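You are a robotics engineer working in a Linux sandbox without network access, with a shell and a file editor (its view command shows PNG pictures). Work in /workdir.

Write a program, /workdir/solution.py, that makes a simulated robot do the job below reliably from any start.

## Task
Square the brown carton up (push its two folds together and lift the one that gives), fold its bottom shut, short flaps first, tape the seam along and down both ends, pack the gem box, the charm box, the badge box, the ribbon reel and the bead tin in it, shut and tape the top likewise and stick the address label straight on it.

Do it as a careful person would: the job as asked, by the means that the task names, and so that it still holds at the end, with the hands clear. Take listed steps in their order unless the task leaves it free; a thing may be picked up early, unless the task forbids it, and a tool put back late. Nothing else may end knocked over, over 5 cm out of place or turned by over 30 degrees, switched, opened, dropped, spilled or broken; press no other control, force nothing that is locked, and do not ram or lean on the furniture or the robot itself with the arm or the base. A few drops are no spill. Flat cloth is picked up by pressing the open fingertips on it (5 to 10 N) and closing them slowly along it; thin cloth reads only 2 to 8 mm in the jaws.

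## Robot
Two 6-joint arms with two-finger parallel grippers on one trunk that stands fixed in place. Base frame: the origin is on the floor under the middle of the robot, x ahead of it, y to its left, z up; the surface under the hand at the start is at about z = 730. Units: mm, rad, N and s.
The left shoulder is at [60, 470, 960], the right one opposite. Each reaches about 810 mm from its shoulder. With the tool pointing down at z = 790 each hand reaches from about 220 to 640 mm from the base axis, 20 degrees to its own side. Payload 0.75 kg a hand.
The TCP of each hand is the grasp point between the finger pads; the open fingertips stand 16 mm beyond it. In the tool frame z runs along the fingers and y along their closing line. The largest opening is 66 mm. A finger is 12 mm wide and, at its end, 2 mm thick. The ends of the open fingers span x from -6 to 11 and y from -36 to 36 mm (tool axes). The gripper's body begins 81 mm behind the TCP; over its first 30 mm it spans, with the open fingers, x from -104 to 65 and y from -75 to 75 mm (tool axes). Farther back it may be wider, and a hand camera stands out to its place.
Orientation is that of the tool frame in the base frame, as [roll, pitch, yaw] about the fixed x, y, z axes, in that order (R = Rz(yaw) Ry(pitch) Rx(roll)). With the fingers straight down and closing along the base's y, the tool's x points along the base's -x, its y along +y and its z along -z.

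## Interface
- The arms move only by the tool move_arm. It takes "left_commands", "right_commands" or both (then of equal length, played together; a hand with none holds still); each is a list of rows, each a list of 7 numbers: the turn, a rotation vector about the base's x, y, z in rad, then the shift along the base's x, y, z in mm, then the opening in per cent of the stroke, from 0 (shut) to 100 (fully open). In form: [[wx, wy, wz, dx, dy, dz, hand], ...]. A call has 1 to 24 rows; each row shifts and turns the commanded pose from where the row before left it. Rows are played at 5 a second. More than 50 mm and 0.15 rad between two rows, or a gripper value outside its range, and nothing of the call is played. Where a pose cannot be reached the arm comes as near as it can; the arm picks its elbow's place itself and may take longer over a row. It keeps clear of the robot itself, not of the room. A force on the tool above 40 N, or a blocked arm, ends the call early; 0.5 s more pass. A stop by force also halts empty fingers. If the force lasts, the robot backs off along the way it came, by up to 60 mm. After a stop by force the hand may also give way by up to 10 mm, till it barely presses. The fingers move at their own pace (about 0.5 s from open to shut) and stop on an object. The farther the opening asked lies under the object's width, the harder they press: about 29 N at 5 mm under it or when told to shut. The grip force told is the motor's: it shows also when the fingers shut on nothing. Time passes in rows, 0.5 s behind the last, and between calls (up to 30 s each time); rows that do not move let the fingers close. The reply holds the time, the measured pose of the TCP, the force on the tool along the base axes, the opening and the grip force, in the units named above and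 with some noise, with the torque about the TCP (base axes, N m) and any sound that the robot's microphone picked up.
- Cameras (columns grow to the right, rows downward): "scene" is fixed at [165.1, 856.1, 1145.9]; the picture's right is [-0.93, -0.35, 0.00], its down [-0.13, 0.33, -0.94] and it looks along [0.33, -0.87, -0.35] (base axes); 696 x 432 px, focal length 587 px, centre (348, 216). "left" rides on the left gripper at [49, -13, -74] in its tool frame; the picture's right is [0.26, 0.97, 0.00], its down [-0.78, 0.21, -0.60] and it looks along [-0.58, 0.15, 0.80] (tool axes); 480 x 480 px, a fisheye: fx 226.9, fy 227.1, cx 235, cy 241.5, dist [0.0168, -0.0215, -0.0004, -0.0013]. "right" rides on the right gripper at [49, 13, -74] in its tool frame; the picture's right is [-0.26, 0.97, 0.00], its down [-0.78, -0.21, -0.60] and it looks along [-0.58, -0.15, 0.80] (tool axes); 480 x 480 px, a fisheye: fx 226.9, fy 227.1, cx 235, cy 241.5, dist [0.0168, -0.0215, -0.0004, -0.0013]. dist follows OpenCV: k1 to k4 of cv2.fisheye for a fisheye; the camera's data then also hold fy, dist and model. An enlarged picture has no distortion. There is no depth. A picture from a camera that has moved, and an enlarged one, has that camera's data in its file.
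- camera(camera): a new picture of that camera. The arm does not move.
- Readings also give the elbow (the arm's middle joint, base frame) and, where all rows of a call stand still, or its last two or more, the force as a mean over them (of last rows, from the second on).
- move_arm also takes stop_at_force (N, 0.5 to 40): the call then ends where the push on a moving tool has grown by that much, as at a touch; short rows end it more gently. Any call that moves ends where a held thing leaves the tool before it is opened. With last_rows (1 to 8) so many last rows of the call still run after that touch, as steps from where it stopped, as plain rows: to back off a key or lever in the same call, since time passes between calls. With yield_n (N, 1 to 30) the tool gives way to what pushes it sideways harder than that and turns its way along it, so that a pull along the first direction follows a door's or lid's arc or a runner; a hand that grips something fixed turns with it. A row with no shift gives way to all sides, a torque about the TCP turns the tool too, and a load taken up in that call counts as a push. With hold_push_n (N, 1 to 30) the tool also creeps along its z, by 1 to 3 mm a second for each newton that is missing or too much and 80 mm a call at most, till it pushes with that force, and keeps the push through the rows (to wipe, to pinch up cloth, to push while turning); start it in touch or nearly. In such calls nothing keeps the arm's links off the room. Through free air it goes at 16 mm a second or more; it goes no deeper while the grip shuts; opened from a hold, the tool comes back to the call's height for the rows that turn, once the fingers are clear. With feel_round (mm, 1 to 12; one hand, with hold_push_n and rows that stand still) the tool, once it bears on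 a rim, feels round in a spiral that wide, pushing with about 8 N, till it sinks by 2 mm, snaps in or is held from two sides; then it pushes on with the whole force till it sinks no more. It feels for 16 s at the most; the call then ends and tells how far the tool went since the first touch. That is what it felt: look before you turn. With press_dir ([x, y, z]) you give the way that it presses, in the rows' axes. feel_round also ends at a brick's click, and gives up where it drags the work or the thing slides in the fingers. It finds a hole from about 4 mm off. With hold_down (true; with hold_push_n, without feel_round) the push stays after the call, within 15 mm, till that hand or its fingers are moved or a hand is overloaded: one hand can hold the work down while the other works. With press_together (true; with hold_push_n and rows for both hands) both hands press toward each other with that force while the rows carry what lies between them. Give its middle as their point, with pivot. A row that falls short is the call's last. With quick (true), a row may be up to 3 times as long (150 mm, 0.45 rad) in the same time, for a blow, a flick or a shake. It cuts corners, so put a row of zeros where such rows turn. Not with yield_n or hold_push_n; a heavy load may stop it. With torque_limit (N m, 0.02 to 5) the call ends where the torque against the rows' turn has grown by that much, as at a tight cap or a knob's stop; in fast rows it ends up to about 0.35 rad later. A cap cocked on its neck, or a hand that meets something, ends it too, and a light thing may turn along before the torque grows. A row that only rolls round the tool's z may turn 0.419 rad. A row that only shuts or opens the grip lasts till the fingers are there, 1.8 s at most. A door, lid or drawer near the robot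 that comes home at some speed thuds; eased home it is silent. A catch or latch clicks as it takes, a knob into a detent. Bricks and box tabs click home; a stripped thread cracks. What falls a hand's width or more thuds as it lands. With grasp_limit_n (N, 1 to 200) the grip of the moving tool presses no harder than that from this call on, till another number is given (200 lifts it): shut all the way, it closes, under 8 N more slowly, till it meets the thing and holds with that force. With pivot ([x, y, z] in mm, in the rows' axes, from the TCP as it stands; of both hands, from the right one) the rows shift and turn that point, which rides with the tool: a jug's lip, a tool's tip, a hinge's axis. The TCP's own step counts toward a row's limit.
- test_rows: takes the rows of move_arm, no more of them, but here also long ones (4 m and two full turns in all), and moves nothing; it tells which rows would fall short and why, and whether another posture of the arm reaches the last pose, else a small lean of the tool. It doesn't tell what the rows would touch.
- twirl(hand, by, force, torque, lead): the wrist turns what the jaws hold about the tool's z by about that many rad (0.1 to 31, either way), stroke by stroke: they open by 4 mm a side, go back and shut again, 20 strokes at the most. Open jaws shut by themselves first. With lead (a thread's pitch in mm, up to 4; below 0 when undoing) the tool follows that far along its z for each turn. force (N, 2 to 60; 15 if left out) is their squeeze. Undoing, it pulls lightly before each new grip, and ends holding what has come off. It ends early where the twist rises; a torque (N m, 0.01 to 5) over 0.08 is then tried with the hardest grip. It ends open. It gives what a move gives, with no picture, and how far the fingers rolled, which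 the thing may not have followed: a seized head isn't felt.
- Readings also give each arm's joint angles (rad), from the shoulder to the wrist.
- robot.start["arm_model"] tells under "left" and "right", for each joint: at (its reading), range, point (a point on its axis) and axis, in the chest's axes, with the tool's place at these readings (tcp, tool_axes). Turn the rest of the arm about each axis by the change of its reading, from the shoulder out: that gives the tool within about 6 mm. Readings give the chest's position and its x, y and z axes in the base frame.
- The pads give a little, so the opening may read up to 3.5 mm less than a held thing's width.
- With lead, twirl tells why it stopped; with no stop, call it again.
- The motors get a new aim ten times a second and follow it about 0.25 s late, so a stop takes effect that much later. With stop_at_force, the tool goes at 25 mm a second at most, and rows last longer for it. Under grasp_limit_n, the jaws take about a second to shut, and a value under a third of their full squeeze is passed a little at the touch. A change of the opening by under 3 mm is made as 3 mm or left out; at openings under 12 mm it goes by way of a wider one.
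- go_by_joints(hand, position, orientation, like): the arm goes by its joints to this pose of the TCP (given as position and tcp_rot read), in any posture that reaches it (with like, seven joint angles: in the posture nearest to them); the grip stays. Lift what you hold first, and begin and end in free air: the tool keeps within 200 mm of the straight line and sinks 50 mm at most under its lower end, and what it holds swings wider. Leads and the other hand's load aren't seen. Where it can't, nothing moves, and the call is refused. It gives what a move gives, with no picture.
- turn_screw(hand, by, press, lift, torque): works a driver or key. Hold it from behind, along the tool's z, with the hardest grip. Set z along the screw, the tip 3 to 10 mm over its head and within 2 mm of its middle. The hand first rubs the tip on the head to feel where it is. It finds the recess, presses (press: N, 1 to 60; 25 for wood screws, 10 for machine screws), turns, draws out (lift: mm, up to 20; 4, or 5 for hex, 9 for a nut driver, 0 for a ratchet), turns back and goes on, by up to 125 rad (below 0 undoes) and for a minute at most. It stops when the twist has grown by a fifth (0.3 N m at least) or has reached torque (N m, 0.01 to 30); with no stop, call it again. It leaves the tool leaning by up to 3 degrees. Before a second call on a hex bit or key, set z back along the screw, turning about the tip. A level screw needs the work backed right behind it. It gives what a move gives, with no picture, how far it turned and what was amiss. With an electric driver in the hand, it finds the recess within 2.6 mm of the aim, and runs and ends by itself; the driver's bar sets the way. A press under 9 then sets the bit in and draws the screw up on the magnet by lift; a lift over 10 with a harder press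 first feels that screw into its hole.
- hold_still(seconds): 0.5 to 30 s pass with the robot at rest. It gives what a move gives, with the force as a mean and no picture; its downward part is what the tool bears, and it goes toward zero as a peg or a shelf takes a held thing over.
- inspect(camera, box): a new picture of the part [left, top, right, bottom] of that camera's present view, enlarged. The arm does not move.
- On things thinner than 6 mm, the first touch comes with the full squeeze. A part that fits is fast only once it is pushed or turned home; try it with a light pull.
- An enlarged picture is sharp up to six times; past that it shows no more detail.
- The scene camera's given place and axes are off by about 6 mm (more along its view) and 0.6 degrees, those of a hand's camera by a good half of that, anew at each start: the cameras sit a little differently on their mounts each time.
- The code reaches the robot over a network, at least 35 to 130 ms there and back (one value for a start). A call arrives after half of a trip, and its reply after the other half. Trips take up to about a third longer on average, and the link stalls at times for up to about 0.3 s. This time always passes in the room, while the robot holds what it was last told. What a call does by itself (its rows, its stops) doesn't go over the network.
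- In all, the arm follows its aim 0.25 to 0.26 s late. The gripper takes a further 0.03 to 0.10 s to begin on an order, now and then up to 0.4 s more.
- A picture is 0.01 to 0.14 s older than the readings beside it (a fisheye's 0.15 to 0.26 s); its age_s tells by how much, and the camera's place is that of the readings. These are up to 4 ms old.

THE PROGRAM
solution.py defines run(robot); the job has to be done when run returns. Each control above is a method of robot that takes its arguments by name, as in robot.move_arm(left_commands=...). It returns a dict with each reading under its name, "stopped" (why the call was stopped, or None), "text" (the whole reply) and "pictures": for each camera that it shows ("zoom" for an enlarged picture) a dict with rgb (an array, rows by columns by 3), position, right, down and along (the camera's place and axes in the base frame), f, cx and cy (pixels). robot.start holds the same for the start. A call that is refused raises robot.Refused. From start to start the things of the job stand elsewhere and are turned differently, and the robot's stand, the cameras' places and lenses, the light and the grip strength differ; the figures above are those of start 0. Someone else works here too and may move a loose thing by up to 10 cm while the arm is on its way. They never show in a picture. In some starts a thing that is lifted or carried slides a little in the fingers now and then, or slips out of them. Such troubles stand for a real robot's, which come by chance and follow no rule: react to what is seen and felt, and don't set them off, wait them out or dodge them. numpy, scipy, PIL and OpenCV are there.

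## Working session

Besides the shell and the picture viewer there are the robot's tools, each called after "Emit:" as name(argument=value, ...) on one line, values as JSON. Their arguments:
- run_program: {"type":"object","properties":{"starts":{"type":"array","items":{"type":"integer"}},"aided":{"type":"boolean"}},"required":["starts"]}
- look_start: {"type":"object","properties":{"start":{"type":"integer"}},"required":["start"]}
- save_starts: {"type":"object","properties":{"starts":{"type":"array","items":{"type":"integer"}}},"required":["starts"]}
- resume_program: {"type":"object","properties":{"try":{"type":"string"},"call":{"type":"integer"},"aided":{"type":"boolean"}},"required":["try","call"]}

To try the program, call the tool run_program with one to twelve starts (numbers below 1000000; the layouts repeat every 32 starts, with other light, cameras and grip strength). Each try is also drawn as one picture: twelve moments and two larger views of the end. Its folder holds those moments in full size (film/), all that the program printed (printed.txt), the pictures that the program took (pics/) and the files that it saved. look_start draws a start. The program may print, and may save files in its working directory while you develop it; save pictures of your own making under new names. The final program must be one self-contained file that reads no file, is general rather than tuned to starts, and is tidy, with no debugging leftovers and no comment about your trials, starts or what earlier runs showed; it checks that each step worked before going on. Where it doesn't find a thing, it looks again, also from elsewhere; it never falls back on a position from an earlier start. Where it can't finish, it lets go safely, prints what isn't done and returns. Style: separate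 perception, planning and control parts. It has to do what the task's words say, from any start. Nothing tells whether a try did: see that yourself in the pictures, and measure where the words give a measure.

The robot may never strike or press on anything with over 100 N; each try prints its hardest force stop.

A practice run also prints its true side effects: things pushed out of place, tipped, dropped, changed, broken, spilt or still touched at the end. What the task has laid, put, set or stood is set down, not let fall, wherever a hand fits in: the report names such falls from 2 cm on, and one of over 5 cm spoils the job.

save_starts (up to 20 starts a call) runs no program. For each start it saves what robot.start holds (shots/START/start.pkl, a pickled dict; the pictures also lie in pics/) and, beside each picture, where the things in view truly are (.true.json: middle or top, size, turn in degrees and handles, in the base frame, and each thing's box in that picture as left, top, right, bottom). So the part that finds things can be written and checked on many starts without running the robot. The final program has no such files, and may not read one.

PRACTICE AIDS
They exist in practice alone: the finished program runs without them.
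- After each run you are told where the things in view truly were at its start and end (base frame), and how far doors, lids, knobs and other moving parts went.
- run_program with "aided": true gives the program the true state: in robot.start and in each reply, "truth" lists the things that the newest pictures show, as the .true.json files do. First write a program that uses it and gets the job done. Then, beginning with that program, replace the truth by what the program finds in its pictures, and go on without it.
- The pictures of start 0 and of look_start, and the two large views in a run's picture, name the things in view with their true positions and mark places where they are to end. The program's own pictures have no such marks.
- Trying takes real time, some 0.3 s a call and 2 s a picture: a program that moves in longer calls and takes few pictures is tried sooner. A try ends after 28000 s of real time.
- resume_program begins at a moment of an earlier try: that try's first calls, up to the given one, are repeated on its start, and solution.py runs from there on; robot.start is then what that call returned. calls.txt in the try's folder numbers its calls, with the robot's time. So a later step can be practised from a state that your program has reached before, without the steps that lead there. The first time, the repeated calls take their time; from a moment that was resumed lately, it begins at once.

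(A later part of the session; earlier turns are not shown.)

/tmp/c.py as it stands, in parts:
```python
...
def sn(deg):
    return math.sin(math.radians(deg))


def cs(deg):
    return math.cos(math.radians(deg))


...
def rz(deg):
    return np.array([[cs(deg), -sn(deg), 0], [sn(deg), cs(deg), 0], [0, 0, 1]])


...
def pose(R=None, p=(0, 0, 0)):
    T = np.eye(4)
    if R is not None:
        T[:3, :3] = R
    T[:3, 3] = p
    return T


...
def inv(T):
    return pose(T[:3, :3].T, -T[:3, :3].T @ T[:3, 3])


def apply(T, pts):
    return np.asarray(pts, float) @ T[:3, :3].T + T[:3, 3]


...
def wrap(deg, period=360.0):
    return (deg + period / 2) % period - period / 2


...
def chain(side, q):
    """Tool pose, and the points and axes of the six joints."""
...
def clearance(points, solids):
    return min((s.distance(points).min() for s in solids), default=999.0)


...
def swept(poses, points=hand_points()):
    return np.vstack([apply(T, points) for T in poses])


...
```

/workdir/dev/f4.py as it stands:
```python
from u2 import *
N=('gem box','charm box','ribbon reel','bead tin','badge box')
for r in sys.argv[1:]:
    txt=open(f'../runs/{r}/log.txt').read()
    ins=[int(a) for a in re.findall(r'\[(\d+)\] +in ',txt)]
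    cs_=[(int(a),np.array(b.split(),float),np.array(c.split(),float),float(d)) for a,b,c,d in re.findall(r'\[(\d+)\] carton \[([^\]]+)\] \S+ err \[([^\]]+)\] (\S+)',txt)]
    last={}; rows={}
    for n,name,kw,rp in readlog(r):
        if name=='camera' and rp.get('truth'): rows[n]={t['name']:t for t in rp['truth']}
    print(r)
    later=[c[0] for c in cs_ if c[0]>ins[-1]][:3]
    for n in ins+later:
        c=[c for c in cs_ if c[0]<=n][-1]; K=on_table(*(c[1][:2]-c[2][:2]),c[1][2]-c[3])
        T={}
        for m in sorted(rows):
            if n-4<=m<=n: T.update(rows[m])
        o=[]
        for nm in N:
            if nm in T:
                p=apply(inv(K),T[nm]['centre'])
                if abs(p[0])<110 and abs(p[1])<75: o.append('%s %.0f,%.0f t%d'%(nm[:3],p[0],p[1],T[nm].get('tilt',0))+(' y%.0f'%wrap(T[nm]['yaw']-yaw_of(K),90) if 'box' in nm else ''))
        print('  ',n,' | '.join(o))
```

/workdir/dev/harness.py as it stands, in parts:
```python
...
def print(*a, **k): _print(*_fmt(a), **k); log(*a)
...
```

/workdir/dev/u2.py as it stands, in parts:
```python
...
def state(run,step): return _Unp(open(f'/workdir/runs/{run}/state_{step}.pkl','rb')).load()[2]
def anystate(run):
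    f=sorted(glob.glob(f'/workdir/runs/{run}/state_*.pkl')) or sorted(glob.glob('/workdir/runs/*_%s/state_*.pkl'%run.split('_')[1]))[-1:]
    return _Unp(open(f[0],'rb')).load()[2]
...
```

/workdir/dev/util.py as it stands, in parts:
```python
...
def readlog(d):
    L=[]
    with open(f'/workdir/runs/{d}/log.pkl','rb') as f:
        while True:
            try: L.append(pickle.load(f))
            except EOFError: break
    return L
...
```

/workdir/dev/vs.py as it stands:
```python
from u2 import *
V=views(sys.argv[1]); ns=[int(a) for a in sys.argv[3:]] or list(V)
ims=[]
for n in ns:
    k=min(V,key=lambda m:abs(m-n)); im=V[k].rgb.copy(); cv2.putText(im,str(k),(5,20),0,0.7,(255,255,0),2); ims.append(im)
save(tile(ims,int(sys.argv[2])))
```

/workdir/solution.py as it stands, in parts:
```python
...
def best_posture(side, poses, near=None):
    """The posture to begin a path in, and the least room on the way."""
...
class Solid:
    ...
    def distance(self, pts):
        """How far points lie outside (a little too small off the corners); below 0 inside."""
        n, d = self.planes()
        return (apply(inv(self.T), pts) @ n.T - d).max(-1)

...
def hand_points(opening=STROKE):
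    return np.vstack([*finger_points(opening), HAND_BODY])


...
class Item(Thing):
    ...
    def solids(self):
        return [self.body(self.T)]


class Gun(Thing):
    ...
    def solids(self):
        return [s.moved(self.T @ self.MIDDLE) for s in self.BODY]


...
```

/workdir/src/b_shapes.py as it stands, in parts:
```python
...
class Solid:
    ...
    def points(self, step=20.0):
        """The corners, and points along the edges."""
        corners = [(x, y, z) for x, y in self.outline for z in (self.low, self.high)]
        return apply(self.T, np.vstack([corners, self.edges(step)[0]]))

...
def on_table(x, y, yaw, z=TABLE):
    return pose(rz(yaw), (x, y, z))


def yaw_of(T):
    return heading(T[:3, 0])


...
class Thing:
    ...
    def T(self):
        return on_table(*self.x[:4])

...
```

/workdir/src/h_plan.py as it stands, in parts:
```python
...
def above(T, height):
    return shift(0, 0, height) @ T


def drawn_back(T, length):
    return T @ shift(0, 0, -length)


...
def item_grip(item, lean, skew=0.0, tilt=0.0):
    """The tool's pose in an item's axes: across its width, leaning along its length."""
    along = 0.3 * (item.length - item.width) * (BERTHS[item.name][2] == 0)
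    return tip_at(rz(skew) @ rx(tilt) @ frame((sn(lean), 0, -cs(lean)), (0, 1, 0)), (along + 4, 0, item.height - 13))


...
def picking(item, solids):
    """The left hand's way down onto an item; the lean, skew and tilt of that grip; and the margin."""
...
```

```bash
cd /workdir; cd runs; for r in 106 122; do echo == $r; grep -n "pick\|held\|down\| in \|spot\|box\|reel\|tin" 099_start$r/log.txt | sed -n 1,34p | cut -d: -f2- | cut -c1-130; done; grep -n "^BERTHS" -A3 ../src/h_plan.py; sed -n '/^def berth/,/^def lowering(/p' ../src/h_plan.py
```

```text
== 106
[140] spot [355 -15 156  28  16  14  21  30  37  64  54  54  13  31]
[328] gem box [383 454  99 726] 1.00 err [9.9 2.6] 0.4
[335] gem box [381 454  99 726] 1.00 err [7.8 3.3] 0.2
[338] pick gem box 20.0 23.0 0.0 0.0 48.5 [-1.2 -1.1 -1.9]
[342]    held [-1.2  0.3 -1.   0.5  0.3 -0.5] 0.99
[351]    down [-1.4 -0.9  2.7]
[352]    down [-1.6 -1.6  3.4]
[356]    in gem b True [ 0.8  5.7 -0.3] []
[356] gem box [399 -69 -43 735] 0.94 err [9.5 2.3] -0.2
[359] badge box [601 497   6 724] 0.96 err [10.2  3.8] 0.2
[359] spot [420  30 135 116  22  40  43]
[385] badge box [602 497   6 724] 1.00 err [10.7  3.8] -0.1
[390] pick badge box 20.0 23.0 0.0 0.0 43.5 [-0.3  0.7  0.9]
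[395]    held [-0.3  0.3  1.4  0.3  0.2 -0.2] 1.0
[404]    down [ 1.  -0.1  3.4]
[405]    down [2.  0.  8.5]
[409]    in badge False [ 0. -0.  0.] [('badge', 44)]
[409] NOT SEEN badge box
[412] ribbon reel [347 332   1 728] 1.00 err [9.9 1.6] -12.6
[419] ribbon reel [346 333   1 730] 1.00 err [8.6 3.3] -13.4
[423] pick ribbon reel 20.0 23.0 0 0 50.4 [-1.   1.1 -3. ]
[427]    held [-3.  -0.3 -1.6  0.4  0.1 -0.1] 1.0
[436]    down [-1.1 -0.2 -0.1]
[437]    down [-0.9 -3.3  9.9]
[441]    in ribbo False [0. 0. 0.] [('badge', 44)]
[441] NOT SEEN ribbon reel
[444] bead tin [485 436   0 728] 0.99 err [9.3 2.9] 14.1
[451] bead tin [485 436   0 728] 1.00 err [8.5 2.9] 14.4
[457] pick bead tin 20.0 23.0 0 0 52.1 [ 1.  -0.1  0.3]
[463]    held [ 0.3  0.1  0.9  0.7  0.1 -0.1] 1.0
[470]    down [3.3 1.9 2.4]
[471]    down [ 5.  -0.2 13.7]
[476]    in bead  False [0. 0. 0.] [('badge', 41), ('bead ', 81)]
[476] NOT SEEN bead tin
== 122
[141] spot [355 -15 156  36  10  14  19  30  36  66  55  54  14  37]
[160] spot [355 -15 156  36  10  14  19  30  36  66  55  54  14  37]
[169]    [169] STOP stopped in row 1 (left hand): the held thing left the tool <shut_carton:2288 fold_short_flaps:2125>
[313] gem box [375 390  30 730] 0.92 err [ 3.7 -3.6] -0.6
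[320] gem box [375 392  30 728] 0.99 err [ 4.  -1.7] -0.9
[325] pick gem box 20.0 23.0 0.0 0.0 48.3 [-0.1  0.5 -0.4]
[329]    held [ 0.5  0.1 -0.7 -0.2  0.3 -0.3] 0.97
[338]    down [ 0.3  1.9 -1.2]
[339]    down [1.3 1.4 0. ]
[343]    in gem b True [ 3.5  1.3 -0.9] []
[343] gem box [402 -32 -38 735] 0.95 err [ 2.4 -1.9] -0.5
[346] badge box [504 390  36 729] 0.90 err [ 3.3 -4.3] -0.1
[346] spot [420  30 135 124  21  41  43]
[372] badge box [548 449  38 728] 0.83 err [ 4.7 -2.2] -0.5
[372] the badge box was moved; backing off
[387] badge box [547 447  37 729] 0.80 err [ 4.1 -4.2] -0.8
[394] badge box [547 448  37 727] 0.99 err [ 4.4 -2.8] -0.8
[398] pick badge box 20.0 23.0 0.0 0.0 42.9 [-0.  -0.2  0.2]
[403]    held [-0.3  0.2  0.7 -0.5 -0.4  0.8] 0.99
[412]    down [ 1.2 -1.4  3.6]
[413]    down [ 1.2 -0.   4.3]
[417]    in badge False [0. 0. 0.] [('badge', 48)]
[417] NOT SEEN badge box
[420] ribbon reel [297 514  -1 730] 1.00 err [ 3.8 -2.6] 18.9
[427] ribbon reel [296 513   0 732] 1.00 err [ 2.9 -3.6] 20.0
[433] pick ribbon reel 20.0 23.0 0 0 50.5 [-2.6  0.5 -2.4]
[439]    held [-0.7 -0.3 -2.2  0.8  0.1 -0.2] 1.0
[447]    down [ 1.2 -0.6  2.2]
[448]    down [ 1.2 -2.   9.2]
[452]    in ribbo False [-0.  0.  0.] [('badge', 48)]
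[452] NOT SEEN ribbon reel
[457] bead tin [585 523  -2 730] 1.00 err [ 3.8 -3.8] -4.3
[464] bead tin [585 523  -2 730] 1.00 err [ 3.5 -4.1] -3.6
[467] pick bead tin 20.0 23.0 0 0 52.1 [-1.3 -0.3 -0.7]
272:BERTHS = {'gem box': (-23, -20, 0), 'badge box': (32, -31, 0), 'ribbon reel': (26, 43, 0),
273-          'bead tin': (-5, -42, 28), 'charm box': (2, 29, 29)}
274-
275-
def berth(K, item):
    s, across, height = BERTHS[item.name]
    return K @ pose(rz(90 * np.sign(across)), (s, across, FLOOR + height))


def item_grip(item, lean, skew=0.0, tilt=0.0):
    """The tool's pose in an item's axes: across its width, leaning along its length."""
    along = 0.3 * (item.length - item.width) * (BERTHS[item.name][2] == 0)
    return tip_at(rz(skew) @ rx(tilt) @ frame((sn(lean), 0, -cs(lean)), (0, 1, 0)), (along + 4, 0, item.height - 13))


def shaft(K, wall, bends):
    """The open carton's walls and flaps, thickened outward."""
    parts = carton_solids(K, wall, bends)
    return [block((-130, 130), (-BOARD / 2, 60), (p.low, p.high), p.T) for k, p in enumerate(parts) if k % 3 < 2]


def lowering_path(K, item, held, tilt, lean, inward, lift, nod):
    """The hand's way from above the rim to an item's berth, with the item tilted a little where that makes room.
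    An item of the second row comes down beside its berth and is swung against the first row."""
    body, place = points_of(item.own_solids()), berth(K, item)
    low = kept_up([place @ pose(rx(tilt) @ ry(lean), (-inward, 0, 0))], body, place[2, 3], lift)[0]
    pivot = pose(K[:3, :3], low[:3, 3] + 120 * UP)
    beside = pivot @ pose(ry(-4 if BERTHS[item.name][0] > 20 else 0)) @ inv(pivot) @ low
    nod = rot(np.cross(UP, shoulder('left') - K[:3, 3]), nod)
    high = pose(nod @ beside[:3, :3], low[:3, 3] + 0.4 * (K[:3, 3] - low[:3, 3]))
    high = kept_up([high], body, K[2, 3] + ON_FLAPS, 15)[0]
    way = (high, blend(high, above(beside, 60), 0.5), *(above(beside, h) for h in (60, 34, 17, 2)), low)
    return [T @ inv(held) for T in way]


def lowering(carton, item, held, packed):
```

```bash
cd /workdir/dev; cat > g11.py <<'E'
from u2 import *
run=sys.argv[1]; a,b=map(int,sys.argv[2:4]); L=readlog(run); c=anystate(run); arm=c.arm['left']
last={}
for n,name,kw,r in L:
    for t in r.get('truth',[]) or []:
        if 'centre' in t: last[t['name']]=t
    if a<=n<=b:
        k=last['brown carton']; fl=last.get('brown carton inside top')
        y=k['yaw']; Kc=np.array(k['centre'][:2])+75*np.array([-sn(y),cs(y)])*(1 if len(sys.argv)<5 else -1)
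        K=on_table(*Kc,y,777); 
        if abs(wrap(y-135))>90: K=K@pose(rz(180))
        q=np.delete(np.array(r['left_joint angles']),2); T=inv(K)@chain('left',q+arm.offsets)[0]
        o=[(nm[:3],*apply(inv(K),last[nm]['centre']).round(),round(wrap(last[nm]['yaw']-yaw_of(K),180)),last[nm]['tilt']) for nm in ('gem box','badge box')]
        print(n,name[:4],'K',Kc.round(),y,'tcp',T[:3,3].round(),'z',T[:3,2].round(2),'w',r['left_width'],o)
E
python3 g11.py 099_start106 351 409 -1 | awk 'NR<7||NR>44' | cut -c1-200 | sed 's/np.float64//g'; python3 g11.py 099_start122 403 417 -1 | cut -c1-240| sed 's/np.float64//g'; python3 f4.py 099_start98 099_start101 099_start104 099_start117 099_start118 099_start124 099_start127 2>&1 | cut -c1-220
```

```text
351 move K [390. -42.] -130.0 tcp [-15. -40.  24.] z [-0.08 -0.39 -0.92] w 48.5 [('gem', (-23.0), (-20.0), (12.0), 87, 3), ('bad', (539.0), (189.0), n
352 move K [390. -42.] -130.0 tcp [-17. -39.   6.] z [-0.09 -0.39 -0.92] w 48.5 [('gem', (-23.0), (-20.0), (-4.0), 87, 3), ('bad', (539.0), (189.0), n
353 move K [390. -42.] -130.0 tcp [-16. -39.   4.] z [-0.08 -0.39 -0.92] w 58.6 [('gem', (-22.0), (-19.0), (-27.0), 87, 5), ('bad', (539.0), (189.0), 
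354 move K [390. -42.] -130.0 tcp [ -5. -28. 178.] z [-0.13 -0.57 -0.81] w 58.6 [('gem', (-22.0), (-19.0), (-27.0), 87, 5), ('bad', (539.0), (189.0), 
355 hold K [390. -42.] -130.0 tcp [ -5. -27. 179.] z [-0.13 -0.57 -0.81] w 58.6 [('gem', (-22.0), (-19.0), (-27.0), 87, 5), ('bad', (539.0), (189.0), 
099_start98
   523 gem -28,-16 t6 y1
   558 gem -27,-16 t6 y1 | bad 28,-30 t7 y0
   590 gem -30,-15 t6 y2 | rib 21,42 t6 | bad 26,-31 t7 y-0
   624 gem -29,-16 t6 y2 | rib 22,42 t6 | bea -5,-45 t4 | bad 28,-31 t7 y0
   658 gem -29,-16 t6 y2 | cha -3,25 t0 y-0 | rib 22,42 t6 | bea -5,-45 t4 | bad 27,-31 t7 y-0
   666 gem -30,-15 t6 y2 | cha -3,26 t0 y-0 | rib 22,43 t6 | bea -6,-44 t4 | bad 27,-30 t7 y-0
   681 gem -27,-16 t6 y2 | cha -1,25 t0 y0 | rib 23,41 t5 | bea -3,-46 t4 | bad 30,-31 t7 y0
   706 gem -24,-16 t5 y1 | cha 3,24 t0 y-1 | rib 26,41 t6 | bea -2,-46 t4 | bad 30,-31 t7 y0
099_start101
   342 gem -19,-18 t5 y-0
   394 gem -21,-17 t5 y-0 | bad 28,-32 t7 y-0
   427 gem -26,-19 t5 y4 | rib 23,41 t5 | bad 27,-32 t7 y-0
   461 gem -27,-18 t5 y4 | rib 22,41 t5 | bea -9,-45 t5 | bad 26,-31 t7 y-0
   497 gem -26,-19 t5 y4 | cha -2,26 t0 y1 | rib 24,40 t5 | bea -7,-46 t5 | bad 28,-32 t7 y-0
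   508 gem -28,-18 t5 y4 | cha -4,27 t0 y1 | rib 21,41 t5 | bea -10,-45 t5 | bad 25,-31 t7 y-0
   522 gem -26,-18 t5 y4 | cha -2,28 t0 y1 | rib 22,41 t5 | bea -7,-45 t5 | bad 28,-31 t7 y0
   548 gem -26,-19 t5 y2 | cha -0,26 t0 y-1 | rib 25,40 t6 | bea -3,-47 t4 | bad 27,-32 t7 y-1
099_start104
   357 gem -24,-18 t5 y1
   392 gem -25,-19 t5 y1 | bad 25,-32 t6 y1
   426 gem -31,-20 t5 y6 | rib 15,41 t5 | bad 24,-32 t7 y1
   460 gem -31,-20 t5 y6 | rib 16,40 t5 | bea -15,-44 t5 | bad 24,-32 t7 y1
   493 gem -31,-20 t5 y6 | cha -7,29 t1 y2 | rib 15,41 t5 | bea -16,-43 t5 | bad 24,-32 t7 y1
   500 gem -27,-20 t5 y6 | cha -3,29 t1 y2 | rib 20,41 t5 | bea -11,-43 t5 | bad 28,-32 t7 y1
   515 gem -27,-19 t5 y7 | cha -3,30 t1 y2 | rib 20,42 t5 | bea -11,-42 t5 | bad 28,-31 t7 y1
   537 gem -26,-21 t5 y4 | cha -1,28 t1 y2 | rib 22,41 t5 | bea -7,-45 t5 | bad 27,-33 t6 y0
099_start117
   344 gem -21,-21 t8 y-1
   394 gem -23,-20 t5 y-0 | bad 27,-32 t7 y-0
   426 gem -23,-20 t5 y0 | rib 26,44 t6 | bad 26,-31 t7 y0
   455 gem -22,-20 t5 y0 | rib 27,44 t6 | bea -6,-45 t5 | bad 27,-31 t7 y0
   489 gem -22,-20 t5 y0 | cha -1,24 t0 y2 | rib 27,44 t6 | bea -6,-45 t5 | bad 27,-31 t7 y0
   496 gem -23,-21 t5 y0 | cha -1,24 t0 y2 | rib 26,43 t6 | bea -7,-45 t5 | bad 26,-32 t7 y0
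   513 gem -23,-20 t5 y0 | cha -2,24 t0 y2 | rib 25,44 t6 | bea -6,-45 t5 | bad 27,-31 t7 y0
   535 gem -24,-21 t5 y0 | cha -3,23 t1 y2 | rib 26,43 t6 | bea -8,-45 t5 | bad 26,-32 t7 y0
099_start118
   343 gem -20,-17 t5 y-1
   393 gem -19,-19 t5 y-1 | bad 32,-33 t7 y-0
   424 gem -23,-18 t5 y2 | rib 26,43 t6 | bad 30,-32 t7 y0
   454 gem -24,-18 t5 y2 | rib 25,43 t6 | bea -8,-46 t5 | bad 29,-32 t7 y0
   487 gem -24,-18 t5 y2 | cha -2,22 t1 y1 | rib 25,42 t6 | bea -8,-47 t5 | bad 29,-32 t7 y0
   494 gem -25,-18 t5 y2 | cha -2,22 t1 y1 | rib 25,42 t6 | bea -8,-47 t5 | bad 28,-32 t7 y-0
   510 gem -21,-18 t5 y2 | cha 1,23 t1 y1 | rib 28,42 t6 | bea -5,-47 t5 | bad 32,-32 t7 y0
   532 gem -23,-18 t5 y1 | cha -0,22 t1 y1 | rib 27,42 t6 | bea -7,-47 t5 | bad 29,-32 t7 y-1
099_start124
   355 gem -21,-17 t5 y-1
   406 gem -19,-17 t5 y-1 | bad 30,-31 t7 y-1
   437 gem -25,-18 t5 y3 | rib 25,41 t6 | bad 28,-31 t7 y-1
   488 gem -28,-19 t5 y4 | rib 23,41 t6 | bea -10,-42 t5 | bad 26,-31 t7 y-1
   520 gem -25,-19 t5 y4 | cha -2,23 t1 y1 | rib 25,41 t6 | bea -7,-42 t5 | bad 29,-31 t7 y-1
   529 gem -27,-19 t5 y4 | cha -3,22 t1 y1 | rib 24,40 t6 | bea -9,-42 t5 | bad 27,-31 t7 y-1
   543 gem -24,-19 t5 y4 | cha -1,23 t1 y1 | rib 26,42 t5 | bea -5,-42 t5 | bad 31,-30 t7 y0
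   568 gem -22,-19 t5 y2 | cha 0,22 t0 y-0 | rib 28,40 t6 | bea -3,-45 t4 | bad 31,-31 t7 y1
099_start127
   374 gem -20,-17 t5 y-1
   426 gem -20,-16 t5 y-0 | bad 29,-30 t3 y1
   459 gem -25,-18 t5 y2 | rib 22,48 t5 | bad 29,-30 t7 y0
   492 gem -24,-18 t5 y2 | rib 23,47 t5 | bea -4,-43 t4 | bad 30,-30 t7 y0
   528 gem -24,-18 t5 y2 | cha 1,26 t0 y0 | rib 24,47 t5 | bea -4,-43 t4 | bad 30,-30 t7 y0
   537 gem -25,-18 t5 y3 | cha -0,26 t0 y1 | rib 22,48 t5 | bea -5,-43 t4 | bad 28,-30 t7 y1
   552 gem -23,-18 t5 y3 | cha 1,26 t0 y0 | rib 24,47 t5 | bea -3,-43 t4 | bad 30,-30 t7 y1
   577 gem -23,-18 t5 y3 | cha 1,26 t0 y1 | rib 23,48 t5 | bea -4,-44 t5 | bad 30,-29 t7 y1Traceback (most recent call last):
  File "/workdir/dev/g11.py", line 12, in <module>
    q=np.delete(np.array(r['left_joint angles']),2); T=inv(K)@chain('left',q+arm.offsets)[0]
                         ~^^^^^^^^^^^^^^^^^^^^^
KeyError: 'left_joint angles'
Traceback (most recent call last):
  File "/workdir/dev/g11.py", line 12, in <module>
    q=np.delete(np.array(r['left_joint angles']),2); T=inv(K)@chain('left',q+arm.offsets)[0]
                         ~^^^^^^^^^^^^^^^^^^^^^
KeyError: 'left_joint angles'
```

```bash
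cd /workdir/dev; sed -i "s/    if a<=n<=b:/    if a<=n<=b and 'left_width' in r:/; s/        print(n,name\[:4\].*/        print(n,name[:4],'K',Kc.round(),y,'tcp',T[:3,3].round(),'z',T[:3,2].round(2),'w',r['left_width'],' '.join('%s %d,%d,%d y%d t%d'%x for x in o))/" g11.py; python3 g11.py 099_start106 400 409 -1 | cut -c1-200; python3 g11.py 099_start122 408 417 -1 | cut -c1-200;  python3 g11.py 099_start118 384 393 -1 | cut -c1-200; python3 vs.py 099_start122 3 406 409 417
```

```text
400 move K [404.  32.] 136.0 tcp [ 28. -45.  32.] z [ 0.13 -0.47 -0.87] w 43.5 gem 20,20,-27 y88 t5 bad 36,-30,20 y89 t10
401 move K [404.  32.] 136.0 tcp [ 25. -47.  41.] z [ 0.13 -0.48 -0.87] w 43.5 gem 20,20,-27 y88 t5 bad 32,-32,28 y-90 t10
402 move K [404.  32.] 136.0 tcp [ 27. -48.  33.] z [ 0.13 -0.47 -0.87] w 43.5 gem 20,20,-27 y88 t5 bad 34,-32,21 y89 t10
403 move K [404.  32.] 136.0 tcp [ 27. -48.  36.] z [ 0.13 -0.47 -0.87] w 43.5 gem 20,20,-27 y88 t5 bad 34,-32,24 y-90 t10
404 move K [404.  32.] 136.0 tcp [ 26. -48.  23.] z [ 0.12 -0.47 -0.87] w 43.5 gem 20,20,-27 y88 t5 bad 32,-33,11 y-90 t9
405 move K [404.  32.] 136.0 tcp [ 19. -49.  11.] z [ 0.06 -0.48 -0.88] w 43.5 gem 20,20,-27 y88 t5 bad 24,-34,0 y-90 t3
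406 move K [404.  32.] 136.0 tcp [ 17. -48.  11.] z [ 0.05 -0.47 -0.88] w 53.5 gem 20,20,-27 y88 t5 bad 23,-39,-3 y-87 t31
407 move K [404.  32.] 136.0 tcp [ 12. -37. 164.] z [-0.05 -0.46 -0.89] w 53.5 gem 20,20,-27 y88 t5 bad 23,-41,-6 y-82 t44
408 hold K [404.  32.] 136.0 tcp [ 12. -37. 164.] z [-0.05 -0.45 -0.89] w 53.5 gem 20,20,-27 y88 t5 bad 23,-41,-6 y-82 t44
408 move K [415.  35.] 135.0 tcp [ 32. -36.  43.] z [ 0.18 -0.46 -0.87] w 42.9 gem 21,18,-27 y-90 t5 bad 38,-28,32 y-90 t12
409 move K [415.  35.] 135.0 tcp [ 31. -38.  43.] z [ 0.18 -0.46 -0.87] w 42.9 gem 21,18,-27 y-90 t5 bad 37,-30,32 y-90 t13
410 move K [415.  35.] 135.0 tcp [ 31. -37.  41.] z [ 0.17 -0.46 -0.87] w 42.9 gem 21,18,-27 y-90 t5 bad 37,-30,31 y89 t12
411 move K [415.  35.] 135.0 tcp [ 30. -37.  45.] z [ 0.18 -0.46 -0.87] w 42.9 gem 21,18,-27 y-90 t5 bad 35,-30,35 y-90 t12
412 move K [415.  35.] 135.0 tcp [ 29. -37.  30.] z [ 0.17 -0.46 -0.87] w 42.9 gem 21,18,-27 y-90 t5 bad 35,-29,20 y-90 t12
413 move K [415.  35.] 135.0 tcp [ 23. -38.  14.] z [ 0.11 -0.46 -0.88] w 42.9 gem 21,18,-27 y-90 t5 bad 28,-30,4 y-90 t9
414 move K [415.  35.] 135.0 tcp [ 23. -38.  13.] z [ 0.11 -0.46 -0.88] w 52.8 gem 21,18,-27 y-90 t5 bad 26,-42,-4 y-80 t50
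415 move K [415.  35.] 135.0 tcp [ 16. -26. 166.] z [-0.   -0.44 -0.9 ] w 52.8 gem 21,18,-27 y-90 t5 bad 28,-42,-4 y-85 t48
416 hold K [415.  35.] 135.0 tcp [ 16. -26. 168.] z [-0.01 -0.44 -0.9 ] w 52.8 gem 21,18,-27 y-90 t5 bad 28,-42,-4 y-85 t48
384 move K [417.  22.] -46.0 tcp [ 39. -45.  41.] z [ 0.13 -0.45 -0.88] w 43.3 gem -17,-17,-27 y89 t5 bad 42,-29,25 y-90 t9
385 move K [417.  22.] -46.0 tcp [ 39. -46.  39.] z [ 0.13 -0.46 -0.88] w 43.3 gem -17,-17,-27 y89 t5 bad 42,-30,23 y-90 t9
386 move K [417.  22.] -46.0 tcp [ 40. -47.  39.] z [ 0.14 -0.46 -0.88] w 43.3 gem -17,-17,-27 y89 t5 bad 43,-32,23 y-90 t9
387 move K [417.  22.] -46.0 tcp [ 39. -45.  39.] z [ 0.12 -0.46 -0.88] w 43.3 gem -17,-17,-27 y89 t5 bad 42,-30,23 y89 t9
388 move K [417.  22.] -46.0 tcp [ 38. -45.  25.] z [ 0.12 -0.46 -0.88] w 43.3 gem -17,-17,-27 y89 t5 bad 42,-29,8 y89 t9
389 move K [417.  22.] -46.0 tcp [ 32. -46.   5.] z [ 0.07 -0.46 -0.89] w 43.3 gem -17,-17,-27 y89 t5 bad 34,-30,-11 y-90 t6
390 move K [417.  22.] -46.0 tcp [ 31. -46.   6.] z [ 0.06 -0.46 -0.89] w 53.0 gem -17,-17,-27 y89 t5 bad 33,-31,-28 y-90 t7
391 move K [417.  22.] -46.0 tcp [ 24. -35. 168.] z [-0.06 -0.44 -0.89] w 53.0 gem -17,-17,-27 y89 t5 bad 33,-31,-28 y-90 t7
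392 hold K [417.  22.] -46.0 tcp [ 24. -35. 170.] z [-0.06 -0.45 -0.89] w 53.0 gem -17,-17,-27 y89 t5 bad 33,-31,-28 y-90 t7
```

```bash
cd /workdir/runs; grep -n "badge\|STOP" 099_start100/log.txt | sed -n 1,22p | cut -d: -f2- | cut -c1-150; sed -n 2325p 099_start100/solution.py; sed -n '/^def carrying/,/^def clamp_pose/p' ../src/h_plan.py; cd ../dev; cat > g12.py <<'E'
from u2 import *
run='099_start100'; c=state(run,'turn'); w=c.world; a=c.arm['left']; it=w.items[1]
print(it.x,w.board.T.round(1), w.edge)
way,st,m=picking(it,w.solids(it)); print(st,m,[T[:3,3].round() for T in way],way[0][:3,2], best_posture('left',way))
for n,name,kw,r in readlog(run):
    if 'left_width' in r and r.get('stopped') and n<420:
        q=np.delete(np.array(r['left_joint angles']),2); T=chain('left',q+a.offsets)[0]; P=apply(T,hand_points()); d=w.board.distance(P)
        print(n,T[:3,3].round(),T[:3,2].round(2),q.round(2),r['left_force'],'board',d.min().round(),hand_points()[d.argmin()],P[d.argmin()].round(),'minz',P[:,2].min().round())
E
python3 g12.py
```

```text
[147]    [147] STOP stopped in row 12 (left hand): the held thing left the tool <stand_for_shutting:2100 stand_at_best:2089 carry_carton:2049>
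[201]    [201] STOP stopped in row 2 (left hand): the held thing left the tool <shut_carton:2288 fold_short_flaps:2125>
[378] badge box [701 381  49 732] 1.00 err [-3.1  6.5] 0.8
[403] badge box [701 382  49 733] 1.00 err [-3.   7.7] 0.9
[408]    [408] STOP stopped in row 4 (left hand): the force on the tool passed its limit at 40 N (the readings are from after the stop) <pack:2383 pac
[426] badge box [702 381  49 732] 1.00 err [-2.4  6.8] 0.9
[433] badge box [701 382  49 733] 1.00 err [-2.9  7.7] 0.9
[438]    [438] STOP stopped in row 4 (left hand): the force on the tool passed its limit at 40 N (the readings are from after the stop) <pack:2383 pac
[456] badge box [701 381  49 732] 1.00 err [-3.   6.9] 0.9
[463] badge box [701 382  49 733] 1.00 err [-2.7  7.7] 0.9
[468]    [468] STOP stopped in row 4 (left hand): the force on the tool passed its limit at 40 N (the readings are from after the stop) <pack:2383 pac
[486] badge box [701 381  49 733] 1.00 err [-3.   6.5] 0.9
[493] badge box [701 382  49 733] 1.00 err [-3.   7.7] 1.0
[498]    [498] STOP stopped in row 4 (left hand): the force on the tool passed its limit at 40 N (the readings are from after the stop) <pack:2383 pac
[519] badge box [701 381  49 732] 1.00 err [-2.9  6.6] 0.9
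[526] badge box [701 382  49 733] 1.00 err [-2.7  7.6] 0.9
[530]    [530] STOP stopped in row 4 (left hand): the force on the tool passed its limit at 40 N (the readings are from after the stop) <pack:2383 pac
[548] badge box [701 381  49 732] 1.00 err [-3.   6.7] 0.8
[555] badge box [701 382  49 733] 1.00 err [-2.6  7.8] 0.9
[560]    [560] STOP stopped in row 4 (left hand): the force on the tool passed its limit at 40 N (the readings are from after the stop) <pack:2383 pac
[578] badge box [701 380  49 732] 1.00 err [-2.7  6.4] 0.9
[585] badge box [701 382  49 733] 1.00 err [-2.9  7.9] 1.0
    crew.move(way[2], step=8)
def carrying(world, K1, lift, sides):
    """How to bring the carton's middle to K1 by one of its open flaps: the hand and its path."""
    carton, solids = world.carton, world.solids(world.carton)
    K0, parts = carton.K, carton.parts(carton.x)['brown'][:12]
    body = apply(inv(K0), points_of(carton.solids()))

    def plan(side, flap, turn, way, lean, along):
        end = K1 @ pose(rz(turn))
        middles = [K0, *kept_up([blend(K0, end, t) for t in np.linspace(0, 1, 9)], body, carton.x[3], lift), end]
        grip = inv(K0) @ parts[3 * flap + 1].T @ pose(frame((sn(lean), 0, -cs(lean)), (0, way, 0)), (along - 0.8 * lean, 0, 57))
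        hands = [K @ grip for K in middles]
        return side, [drawn_back(hands[0], 60), *hands, drawn_back(hands[-1], 60)], middles

    def margins(option):
        side, hands, middles = plan(*option)
        yield 2 * clearance(apply(hands[1], hand_points(40)), parts[:3 * option[1]] + parts[3 * option[1] + 3:]) + 10
        yield 2 * clearance(apply(hands[1], HAND_BODY), parts) + 10
        yield margin(side, hands)
        yield clearance(swept(hands), solids + [world.top]) + 5
        yield clearance(swept(middles[2:-1], body), solids) + 15

    options = by_cost([(side, 0) for side in sides], [(2, 0), (3, 0)], [(0, 0), (180, 0)], [(1, 0), (-1, 0)],
                      around(0, 50, 12.5), around(0, 30, 30))
    return plan(*choose(options, margins, 25)[0])[:2]


def clamp_pose(side, wall, level, tilt, angle):
[700.49 380.89  48.61 733.41] [[  0.9   0.    0.5 617.1]
 [  0.    1.    0.    0. ]
 [ -0.5   0.    0.9 730. ]
 [  0.    0.    0.    1. ]] 239.0
(np.float64(15.0), np.float64(-24.0), np.float64(-5.0)) -13.07982870046942 [array([686., 388., 833.]), array([699., 390., 785.]), array([706., 391., 761.])] [ 0.27  0.03 -0.96] (array([ 0.15,  0.98,  0.76, -0.08,  1.14,  0.62]), np.float64(-0.005539004379419898))
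147 [371. 147. 989.] [ 0.77 -0.64 -0.06] [ 0.89  0.1   2.47  0.27 -0.97  1.82] [1.9, -1.1, -3.9] board 318.0 [-4. 35. 16.] [375. 131. 954.] minz 915.0
201 [248.   3. 879.] [-0.15 -0.3  -0.94] [ 1.08  0.49  1.54  0.38  0.92 -1.15] [0.0, -1.5, 0.1] board 348.0 [ 17.  76. -73.] [334.   7. 942.] minz 861.0
408 [711. 388. 784.] [ 0.3   0.02 -0.95] [ 0.14  1.19  0.53 -0.04  1.1   0.58] [13.0, -1.4, 0.1] board -16.0 [ 17. -76. -73.] [705. 311. 857.] minz 763.0
```

```bash
cd /workdir/dev; sed -n '/^def board_solid/,/^def [a-z]/p' ../src/e_see.py ../src/d_cal.py | head -20; cat > g13.py <<'E'
from u2 import *
for run in sorted(glob.glob('/workdir/runs/09[79]_*')):
    run=run.split('/')[-1]; w=state(run,'survey').world; P=w.board.points(); g=round(w.gun.x[1]/50+0.62)*50-31
    print(run,'E',w.edge,'g',g,'y-g',(P[:,1].min()-g).round(),(P[:,1].max()-g).round(),'foot-E',round(w.board.T[0,3]-w.edge), 'lean',round(math.degrees(math.asin(w.board.T[0,2]))))
run='099_start100'; c=state(run,'turn'); w=c.world; it=w.items[1]
for lean in (15,23,31,39,47):
  for skew in (0,-8,-16,-24):
    o=[]
    for tilt in (-5,0,5):
        T=it.T@item_grip(it,lean,skew,tilt); p=[drawn_back(T,75),drawn_back(T,25),T,above(T,50)]
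        o.append('%d/%d'%(150*best_posture('left',p)[1],clearance(swept(p),w.solids(it))))
    print(lean,skew,*o,end=' | ')
  print()
E
python3 g13.py
```

```text
def board_solid(marks):
    """The leaning instruction board, from the marks that were seen on it."""
    marks = marks[(marks[:, 0] > 560) & (marks[:, 0] < 950) & (np.abs(marks[:, 2] - TABLE - 160) < 75)]
    if len(marks) < 30:
        return block((0, 300), (-500, 500), (-50, 400), pose(ry(30), (600, 0, TABLE)))
    foot = np.median(marks[:, 0] - math.tan(math.radians(30)) * (marks[:, 2] - TABLE))
    y0, y1 = np.percentile(marks[:, 1], (3, 97))
    return block((-3, 300), (y0 - 60, y1 + 60), (-50, 400), pose(ry(30), (foot, 0, TABLE)))


def outline(view, solids, step):
097_start103 E 239.0 g -381 y-g 70.0 526.0 foot-E 391 lean 30
097_start112 E 293.0 g -281 y-g 125.0 584.0 foot-E 370 lean 30
097_start81 E 289.0 g -331 y-g 78.0 554.0 foot-E 343 lean 30
097_start82 E 243.0 g -281 y-g 91.0 555.0 foot-E 372 lean 30
097_start83 E 243.0 g -231 y-g 69.0 535.0 foot-E 385 lean 30
097_start87 E 241.0 g -381 y-g 170.0 637.0 foot-E 370 lean 30
097_start88 E 243.0 g -231 y-g 111.0 575.0 foot-E 325 lean 30
097_start89 E 239.0 g -331 y-g 14.0 488.0 foot-E 389 lean 30
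097_start91 E 245.0 g -331 y-g 107.0 567.0 foot-E 384 lean 30
097_start92 E 243.0 g -281 y-g 95.0 572.0 foot-E 381 lean 30
097_start93 E 245.0 g -281 y-g 181.0 623.0 foot-E 338 lean 30
097_start94 E 237.0 g -281 y-g 90.0 569.0 foot-E 385 lean 30
099_start100 E 239.0 g -231 y-g 96.0 559.0 foot-E 378 lean 30
099_start101 E 297.0 g -231 y-g 74.0 538.0 foot-E 384 lean 30
099_start104 E 293.0 g -281 y-g 65.0 532.0 foot-E 395 lean 30
099_start106 E 249.0 g -181 y-g 64.0 532.0 foot-E 391 lean 30
099_start116 E 349.0 g -181 y-g 102.0 538.0 foot-E 382 lean 30
099_start117 E 243.0 g -231 y-g 1.0 479.0 foot-E 401 lean 30
099_start118 E 249.0 g -231 y-g 36.0 506.0 foot-E 382 lean 30
099_start122 E 241.0 g -181 y-g 138.0 550.0 foot-E 367 lean 30
099_start124 E 241.0 g -281 y-g 100.0 564.0 foot-E 380 lean 30
099_start125 E 245.0 g -281 y-g 179.0 641.0 foot-E 341 lean 30
099_start127 E 245.0 g -231 y-g 68.0 539.0 foot-E 385 lean 30
099_start98 E 293.0 g -281 y-g 82.0 544.0 foot-E 381 lean 30
15 0 -1350/-18 -1350/-26 -1350/-33 | 15 -8 -1350/-17 -1350/-25 -1350/-33 | 15 -16 -5/-17 -1350/-25 -1350/-33 | 15 -24 0/-16 -1350/-23 -1350/-29 | 
23 0 0/-27 -1350/-33 -1350/-39 | 23 -8 9/-25 -8/-31 -1350/-38 | 23 -16 16/-23 4/-29 -1350/-35 | 23 -24 20/-20 12/-25 0/-31 | 
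31 0 8/-34 -8/-39 -1350/-46 | 31 -8 18/-30 7/-35 -8/-40 | 31 -16 25/-27 17/-33 7/-38 | 31 -24 30/-18 24/-24 17/-30 | 
39 0 11/-37 0/-42 -21/-49 | 39 -8 21/-35 13/-39 3/-44 | 39 -16 29/-26 23/-32 16/-38 | 39 -24 35/-19 31/-24 25/-31 | 
47 0 9/-44 0/-48 -12/-50 | 47 -8 21/-37 14/-43 7/-47 | 47 -16 29/-27 25/-33 19/-38 | 47 -24 36/-18 32/-24 28/-30 | 
```

```bash
cd /workdir/dev; cat > g14.py <<'E'
from u2 import *
for run in sorted(glob.glob('/workdir/runs/09[579]_*')):
    run=run.split('/')[-1]
    try: w=state(run,'survey').world
    except Exception: continue
    P=w.board.points(); t=None
    for n,name,kw,r in readlog(run):
        for x in r.get('truth',[]) or []:
            if 'leaflet' in x['name']: t=x
        if t: break
    if t:
        c=t['centre']; foot=c[0]-(c[2]-730)*math.tan(math.radians(30))
        print(run,c,t['size'],t['yaw'],t['tilt'],'model-c',(P[:,1].min()-c[1]).round(),(P[:,1].max()-c[1]).round(),'foot err',round(w.board.T[0,3]-foot))
E
python3 g14.py
```

```text
095_start64 [730.0, 11.0, 863.0] [420.0, 193.0, 265.0] -99.0 0 model-c -211.0 256.0 foot err -19
095_start65 [777.0, 5.0, 863.0] [420.0, 193.0, 265.0] -90.0 0 model-c -210.0 252.0 foot err -18
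095_start67 [710.0, -3.0, 863.0] [420.0, 193.0, 265.0] -90.0 0 model-c -207.0 258.0 foot err -19
095_start70 [727.0, 5.0, 863.0] [420.0, 193.0, 265.0] -90.0 0 model-c -210.0 256.0 foot err -21
095_start71 [729.0, -111.0, 863.0] [420.0, 193.0, 265.0] -93.0 0 model-c -202.0 254.0 foot err -23
095_start73 [680.0, 79.0, 863.0] [420.0, 193.0, 265.0] -98.0 0 model-c -224.0 245.0 foot err -18
095_start75 [782.0, -40.0, 863.0] [420.0, 193.0, 265.0] -91.0 0 model-c -221.0 251.0 foot err -11
095_start76 [734.0, 7.0, 863.0] [420.0, 193.0, 265.0] -90.0 0 model-c -225.0 245.0 foot err -23
095_start77 [818.0, 74.0, 863.0] [420.0, 193.0, 265.0] -89.0 0 model-c -222.0 243.0 foot err -27
095_start78 [727.0, 5.0, 863.0] [420.0, 193.0, 265.0] -90.0 0 model-c -205.0 254.0 foot err -17
095_start79 [727.0, -95.0, 863.0] [420.0, 193.0, 265.0] -90.0 0 model-c -218.0 255.0 foot err -12
095_start80 [762.0, 58.0, 863.0] [420.0, 193.0, 265.0] -94.0 0 model-c -214.0 244.0 foot err -21
097_start103 [729.0, -111.0, 863.0] [420.0, 193.0, 265.0] -93.0 0 model-c -200.0 256.0 foot err -22
097_start112 [762.0, 59.0, 863.0] [420.0, 193.0, 265.0] -94.0 0 model-c -215.0 244.0 foot err -22
097_start81 [735.0, -35.0, 863.0] [420.0, 193.0, 265.0] -90.0 0 model-c -218.0 258.0 foot err -27
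097_start82 [715.0, 29.0, 863.0] [420.0, 193.0, 265.0] -91.0 0 model-c -219.0 245.0 foot err -23
097_start83 [727.0, 55.0, 863.0] [420.0, 193.0, 265.0] -90.0 0 model-c -217.0 249.0 foot err -22
097_start87 [708.0, 2.0, 863.0] [420.0, 193.0, 265.0] -83.0 0 model-c -213.0 254.0 foot err -20
097_start88 [668.0, 104.0, 863.0] [420.0, 193.0, 265.0] -87.0 0 model-c -224.0 240.0 foot err -23
097_start89 [732.0, -92.0, 863.0] [420.0, 193.0, 265.0] -88.0 0 model-c -225.0 249.0 foot err -27
097_start91 [724.0, -17.0, 863.0] [420.0, 193.0, 265.0] -88.0 0 model-c -207.0 253.0 foot err -19
097_start92 [718.0, 31.0, 863.0] [420.0, 193.0, 265.0] -95.0 0 model-c -217.0 260.0 foot err -17
097_start93 [676.0, 129.0, 863.0] [420.0, 193.0, 265.0] -79.0 0 model-c -229.0 213.0 foot err -16
097_start94 [723.0, 33.0, 863.0] [420.0, 193.0, 265.0] -87.0 0 model-c -224.0 255.0 foot err -24
099_start100 [723.0, 77.0, 863.0] [420.0, 193.0, 265.0] -92.0 0 model-c -212.0 251.0 foot err -29
099_start101 [777.0, 55.0, 863.0] [420.0, 193.0, 265.0] -90.0 0 model-c -212.0 252.0 foot err -19
099_start104 [785.0, -13.0, 863.0] [420.0, 193.0, 265.0] -91.0 0 model-c -203.0 264.0 foot err -20
099_start106 [725.0, 107.0, 863.0] [420.0, 193.0, 265.0] -91.0 0 model-c -224.0 244.0 foot err -9
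099_start116 [827.0, 129.0, 863.0] [420.0, 193.0, 265.0] -89.0 0 model-c -208.0 228.0 foot err -19
099_start117 [739.0, -8.0, 863.0] [420.0, 193.0, 265.0] -90.0 0 model-c -222.0 256.0 foot err -18
099_start118 [726.0, 15.0, 863.0] [420.0, 193.0, 265.0] -89.0 0 model-c -210.0 260.0 foot err -18
099_start122 [697.0, 183.0, 863.0] [420.0, 193.0, 265.0] -82.0 0 model-c -226.0 186.0 foot err -13
099_start124 [718.0, 31.0, 863.0] [420.0, 193.0, 265.0] -95.0 0 model-c -212.0 252.0 foot err -20
099_start125 [676.0, 129.0, 863.0] [420.0, 193.0, 265.0] -79.0 0 model-c -231.0 231.0 foot err -14
099_start127 [727.0, 55.0, 863.0] [420.0, 193.0, 265.0] -90.0 0 model-c -218.0 253.0 foot err -20
099_start98 [772.0, 14.0, 863.0] [420.0, 193.0, 265.0] -90.0 0 model-c -213.0 249.0 foot err -21
```

```bash
cd /workdir/runs; for r in 125 116; do echo == $r; grep -n "gun\|STOP\|spot\|slide" 099_start$r/log.txt | sed -n 1,30p | cut -d: -f2- | cut -c1-170; done
```

```text
== 125
[85]    table 730.3 E 245 gun [ 450.6 -285.6] label [ 397.7 -440.9    1.1] shares [ 9.3  9.5  8.4  9.6 10.   8.5 10.   9.4]
[140] spot [415 -60 152  92  22  41  20  49  26  63  61  83  38  36]
[174]    [174] STOP stopped in row 1 (right hand): the held thing left the tool <shut_carton:2288 fold_short_flaps:2125>
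[219] tape gun [ 455 -285    1  728] 0.98 err [ 3.3 -5. ] -0.1
[219] gun aside 16 17.55
[223] tape gun [ 453 -285    1  728] 0.80 err [ 1.1 -5.2] -0.2
[228] gun width 22.1
[232]    gun 0.97 [-8.  -1.   7.8]
[263]    [263] STOP stopped in row 4 (right hand): the held thing left the tool <shut_carton:2292 tape_seam:2264>
[290] tape gun [ 448 -323   20  730] 0.99 err [ -96.9 -200.8] 43.4
[293] tape gun [ 449 -322   20  729] 0.95 err [ -96.4 -199.8] 42.8
[293] gun aside 16 -23.71
[296]    [296] STOP stopped in row 6 (right hand): the force on the tool passed its limit at 40 N (the readings are from after the stop) <shut_carton:2292 tape_seam:2219 
[296]      at [296] take_gun:2197 move:1660
[304] tape gun [ 448 -322   20  729] 0.95 err [ -97.1 -200.2] 42.8
[304] gun aside 8 -25.57
[307]    [307] STOP right hand out of reach, approached as far as the arm can: row 2 (row 2: joint 4 at its end (1 is at the shoulder); short by 6.0 m <shut_carton:2292 t
[309] tape gun [ 448 -321   20  726] 0.83 err [ 1.7 -4.3] -0.1
[311]    [311] STOP right hand out of reach, approached as far as the arm can: row 1 (row 1: joint 4 at its end (1 is at the shoulder); short by 28.0  <shut_carton:2292 t
[311]      at [311] take_gun:2202 settle:1676
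[320] tape gun [ 448 -322   20  729] 0.93 err [ 2.2 -5.1] -0.1
[320] gun aside 0 -28.65
[323]    [323] STOP stopped in row 6 (right hand): the force on the tool passed its limit at 40 N (the readings are from after the stop) <shut_carton:2292 tape_seam:2219 
[323]      at [323] take_gun:2197 move:1660
[326]    [326] STOP right hand out of reach, approached as far as the arm can: row 6 (row 6: the arm can't take that pose from this posture; short by  <shut_carton:2292 t
[333] tape gun [ 448 -322   20  729] 0.95 err [ 2.2 -5. ] -0.1
[333] gun aside 16 -23.51
[336]    [336] STOP stopped in row 5 (right hand): the force on the tool passed its limit at 40 N (the readings are from after the stop) <shut_carton:2292 tape_seam:2219 
[336]      at [336] take_gun:2197 move:1660
[341]      at [341] shut_carton:2292 tape_seam:2219 persist:1959 take_gun:2197 move:1660
== 116
[85]    table 732.9 E 349 gun [ 557.3 -178. ] label [ 627.8 -336.3  -24.9] shares [8.7 9.5 9.6 9.8 9.8 9.4 9.1 9.7]
[128] spot [425 -30 152  -2  29  12 -11  67   1  55  67  86  45  42]
[184] spot [425 -30 152  -2  29  12 -11  67   1  55  67  86  45  42]
[193]    [193] STOP stopped in row 2 (left hand): the held thing left the tool <shut_carton:2288 fold_short_flaps:2125>
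[194]    [194] STOP stopped in row 2 (right hand): the held thing left the tool <shut_carton:2288 fold_short_flaps:2125>
[206] spot [445 -15 148  18  36  10  13  36  69  80  62  42]
[255] tape gun [ 558 -178    2  734] 0.98 err [9.  3.2] -0.1
[255] gun aside -16 13.5
[259] tape gun [ 557 -178    2  734] 0.63 err [8.2 3.2] -0.0
[264] gun width 22.2
[268]    gun 0.92 [-1.4 -1.6  3.8]
[285] spot [445 -15 148  18  36  10  13  36  69  80  62  41]
[285] slide
[310] slide
[367] tape gun [ 560 -196    2  732] 0.93 err [10.2  2.7] 1.0
[367] gun aside 0 16.77
[372] tape gun [ 558 -196    2  735] 0.76 err [7.9 2.6] 0.7
[375] gun width 22.0
[379]    gun 0.89 [ 16.7  -0.5 -20.4]
[430] spot [445 -30 148  18  38  19  15  40  67  72  60  40]
[430] slide
[465] tape gun [ 561 -201    3  733] 0.98 err [10.1  2.9] 0.3
[465] gun aside -8 14.6
[470] tape gun [ 561 -200    3  733] 0.76 err [9.8 3.9] 0.1
[473] gun width 22.2
[477]    gun 0.93 [ 12.4  -0.6 -13. ]
[544] tape gun [ 564 -213    2  733] 0.95 err [10.   2.1] 0.4
[544] gun aside 0 13.59
[549] tape gun [ 562 -213    2  735] 0.87 err [7.8 1.6] 0.4
[552] gun width 21.8
```

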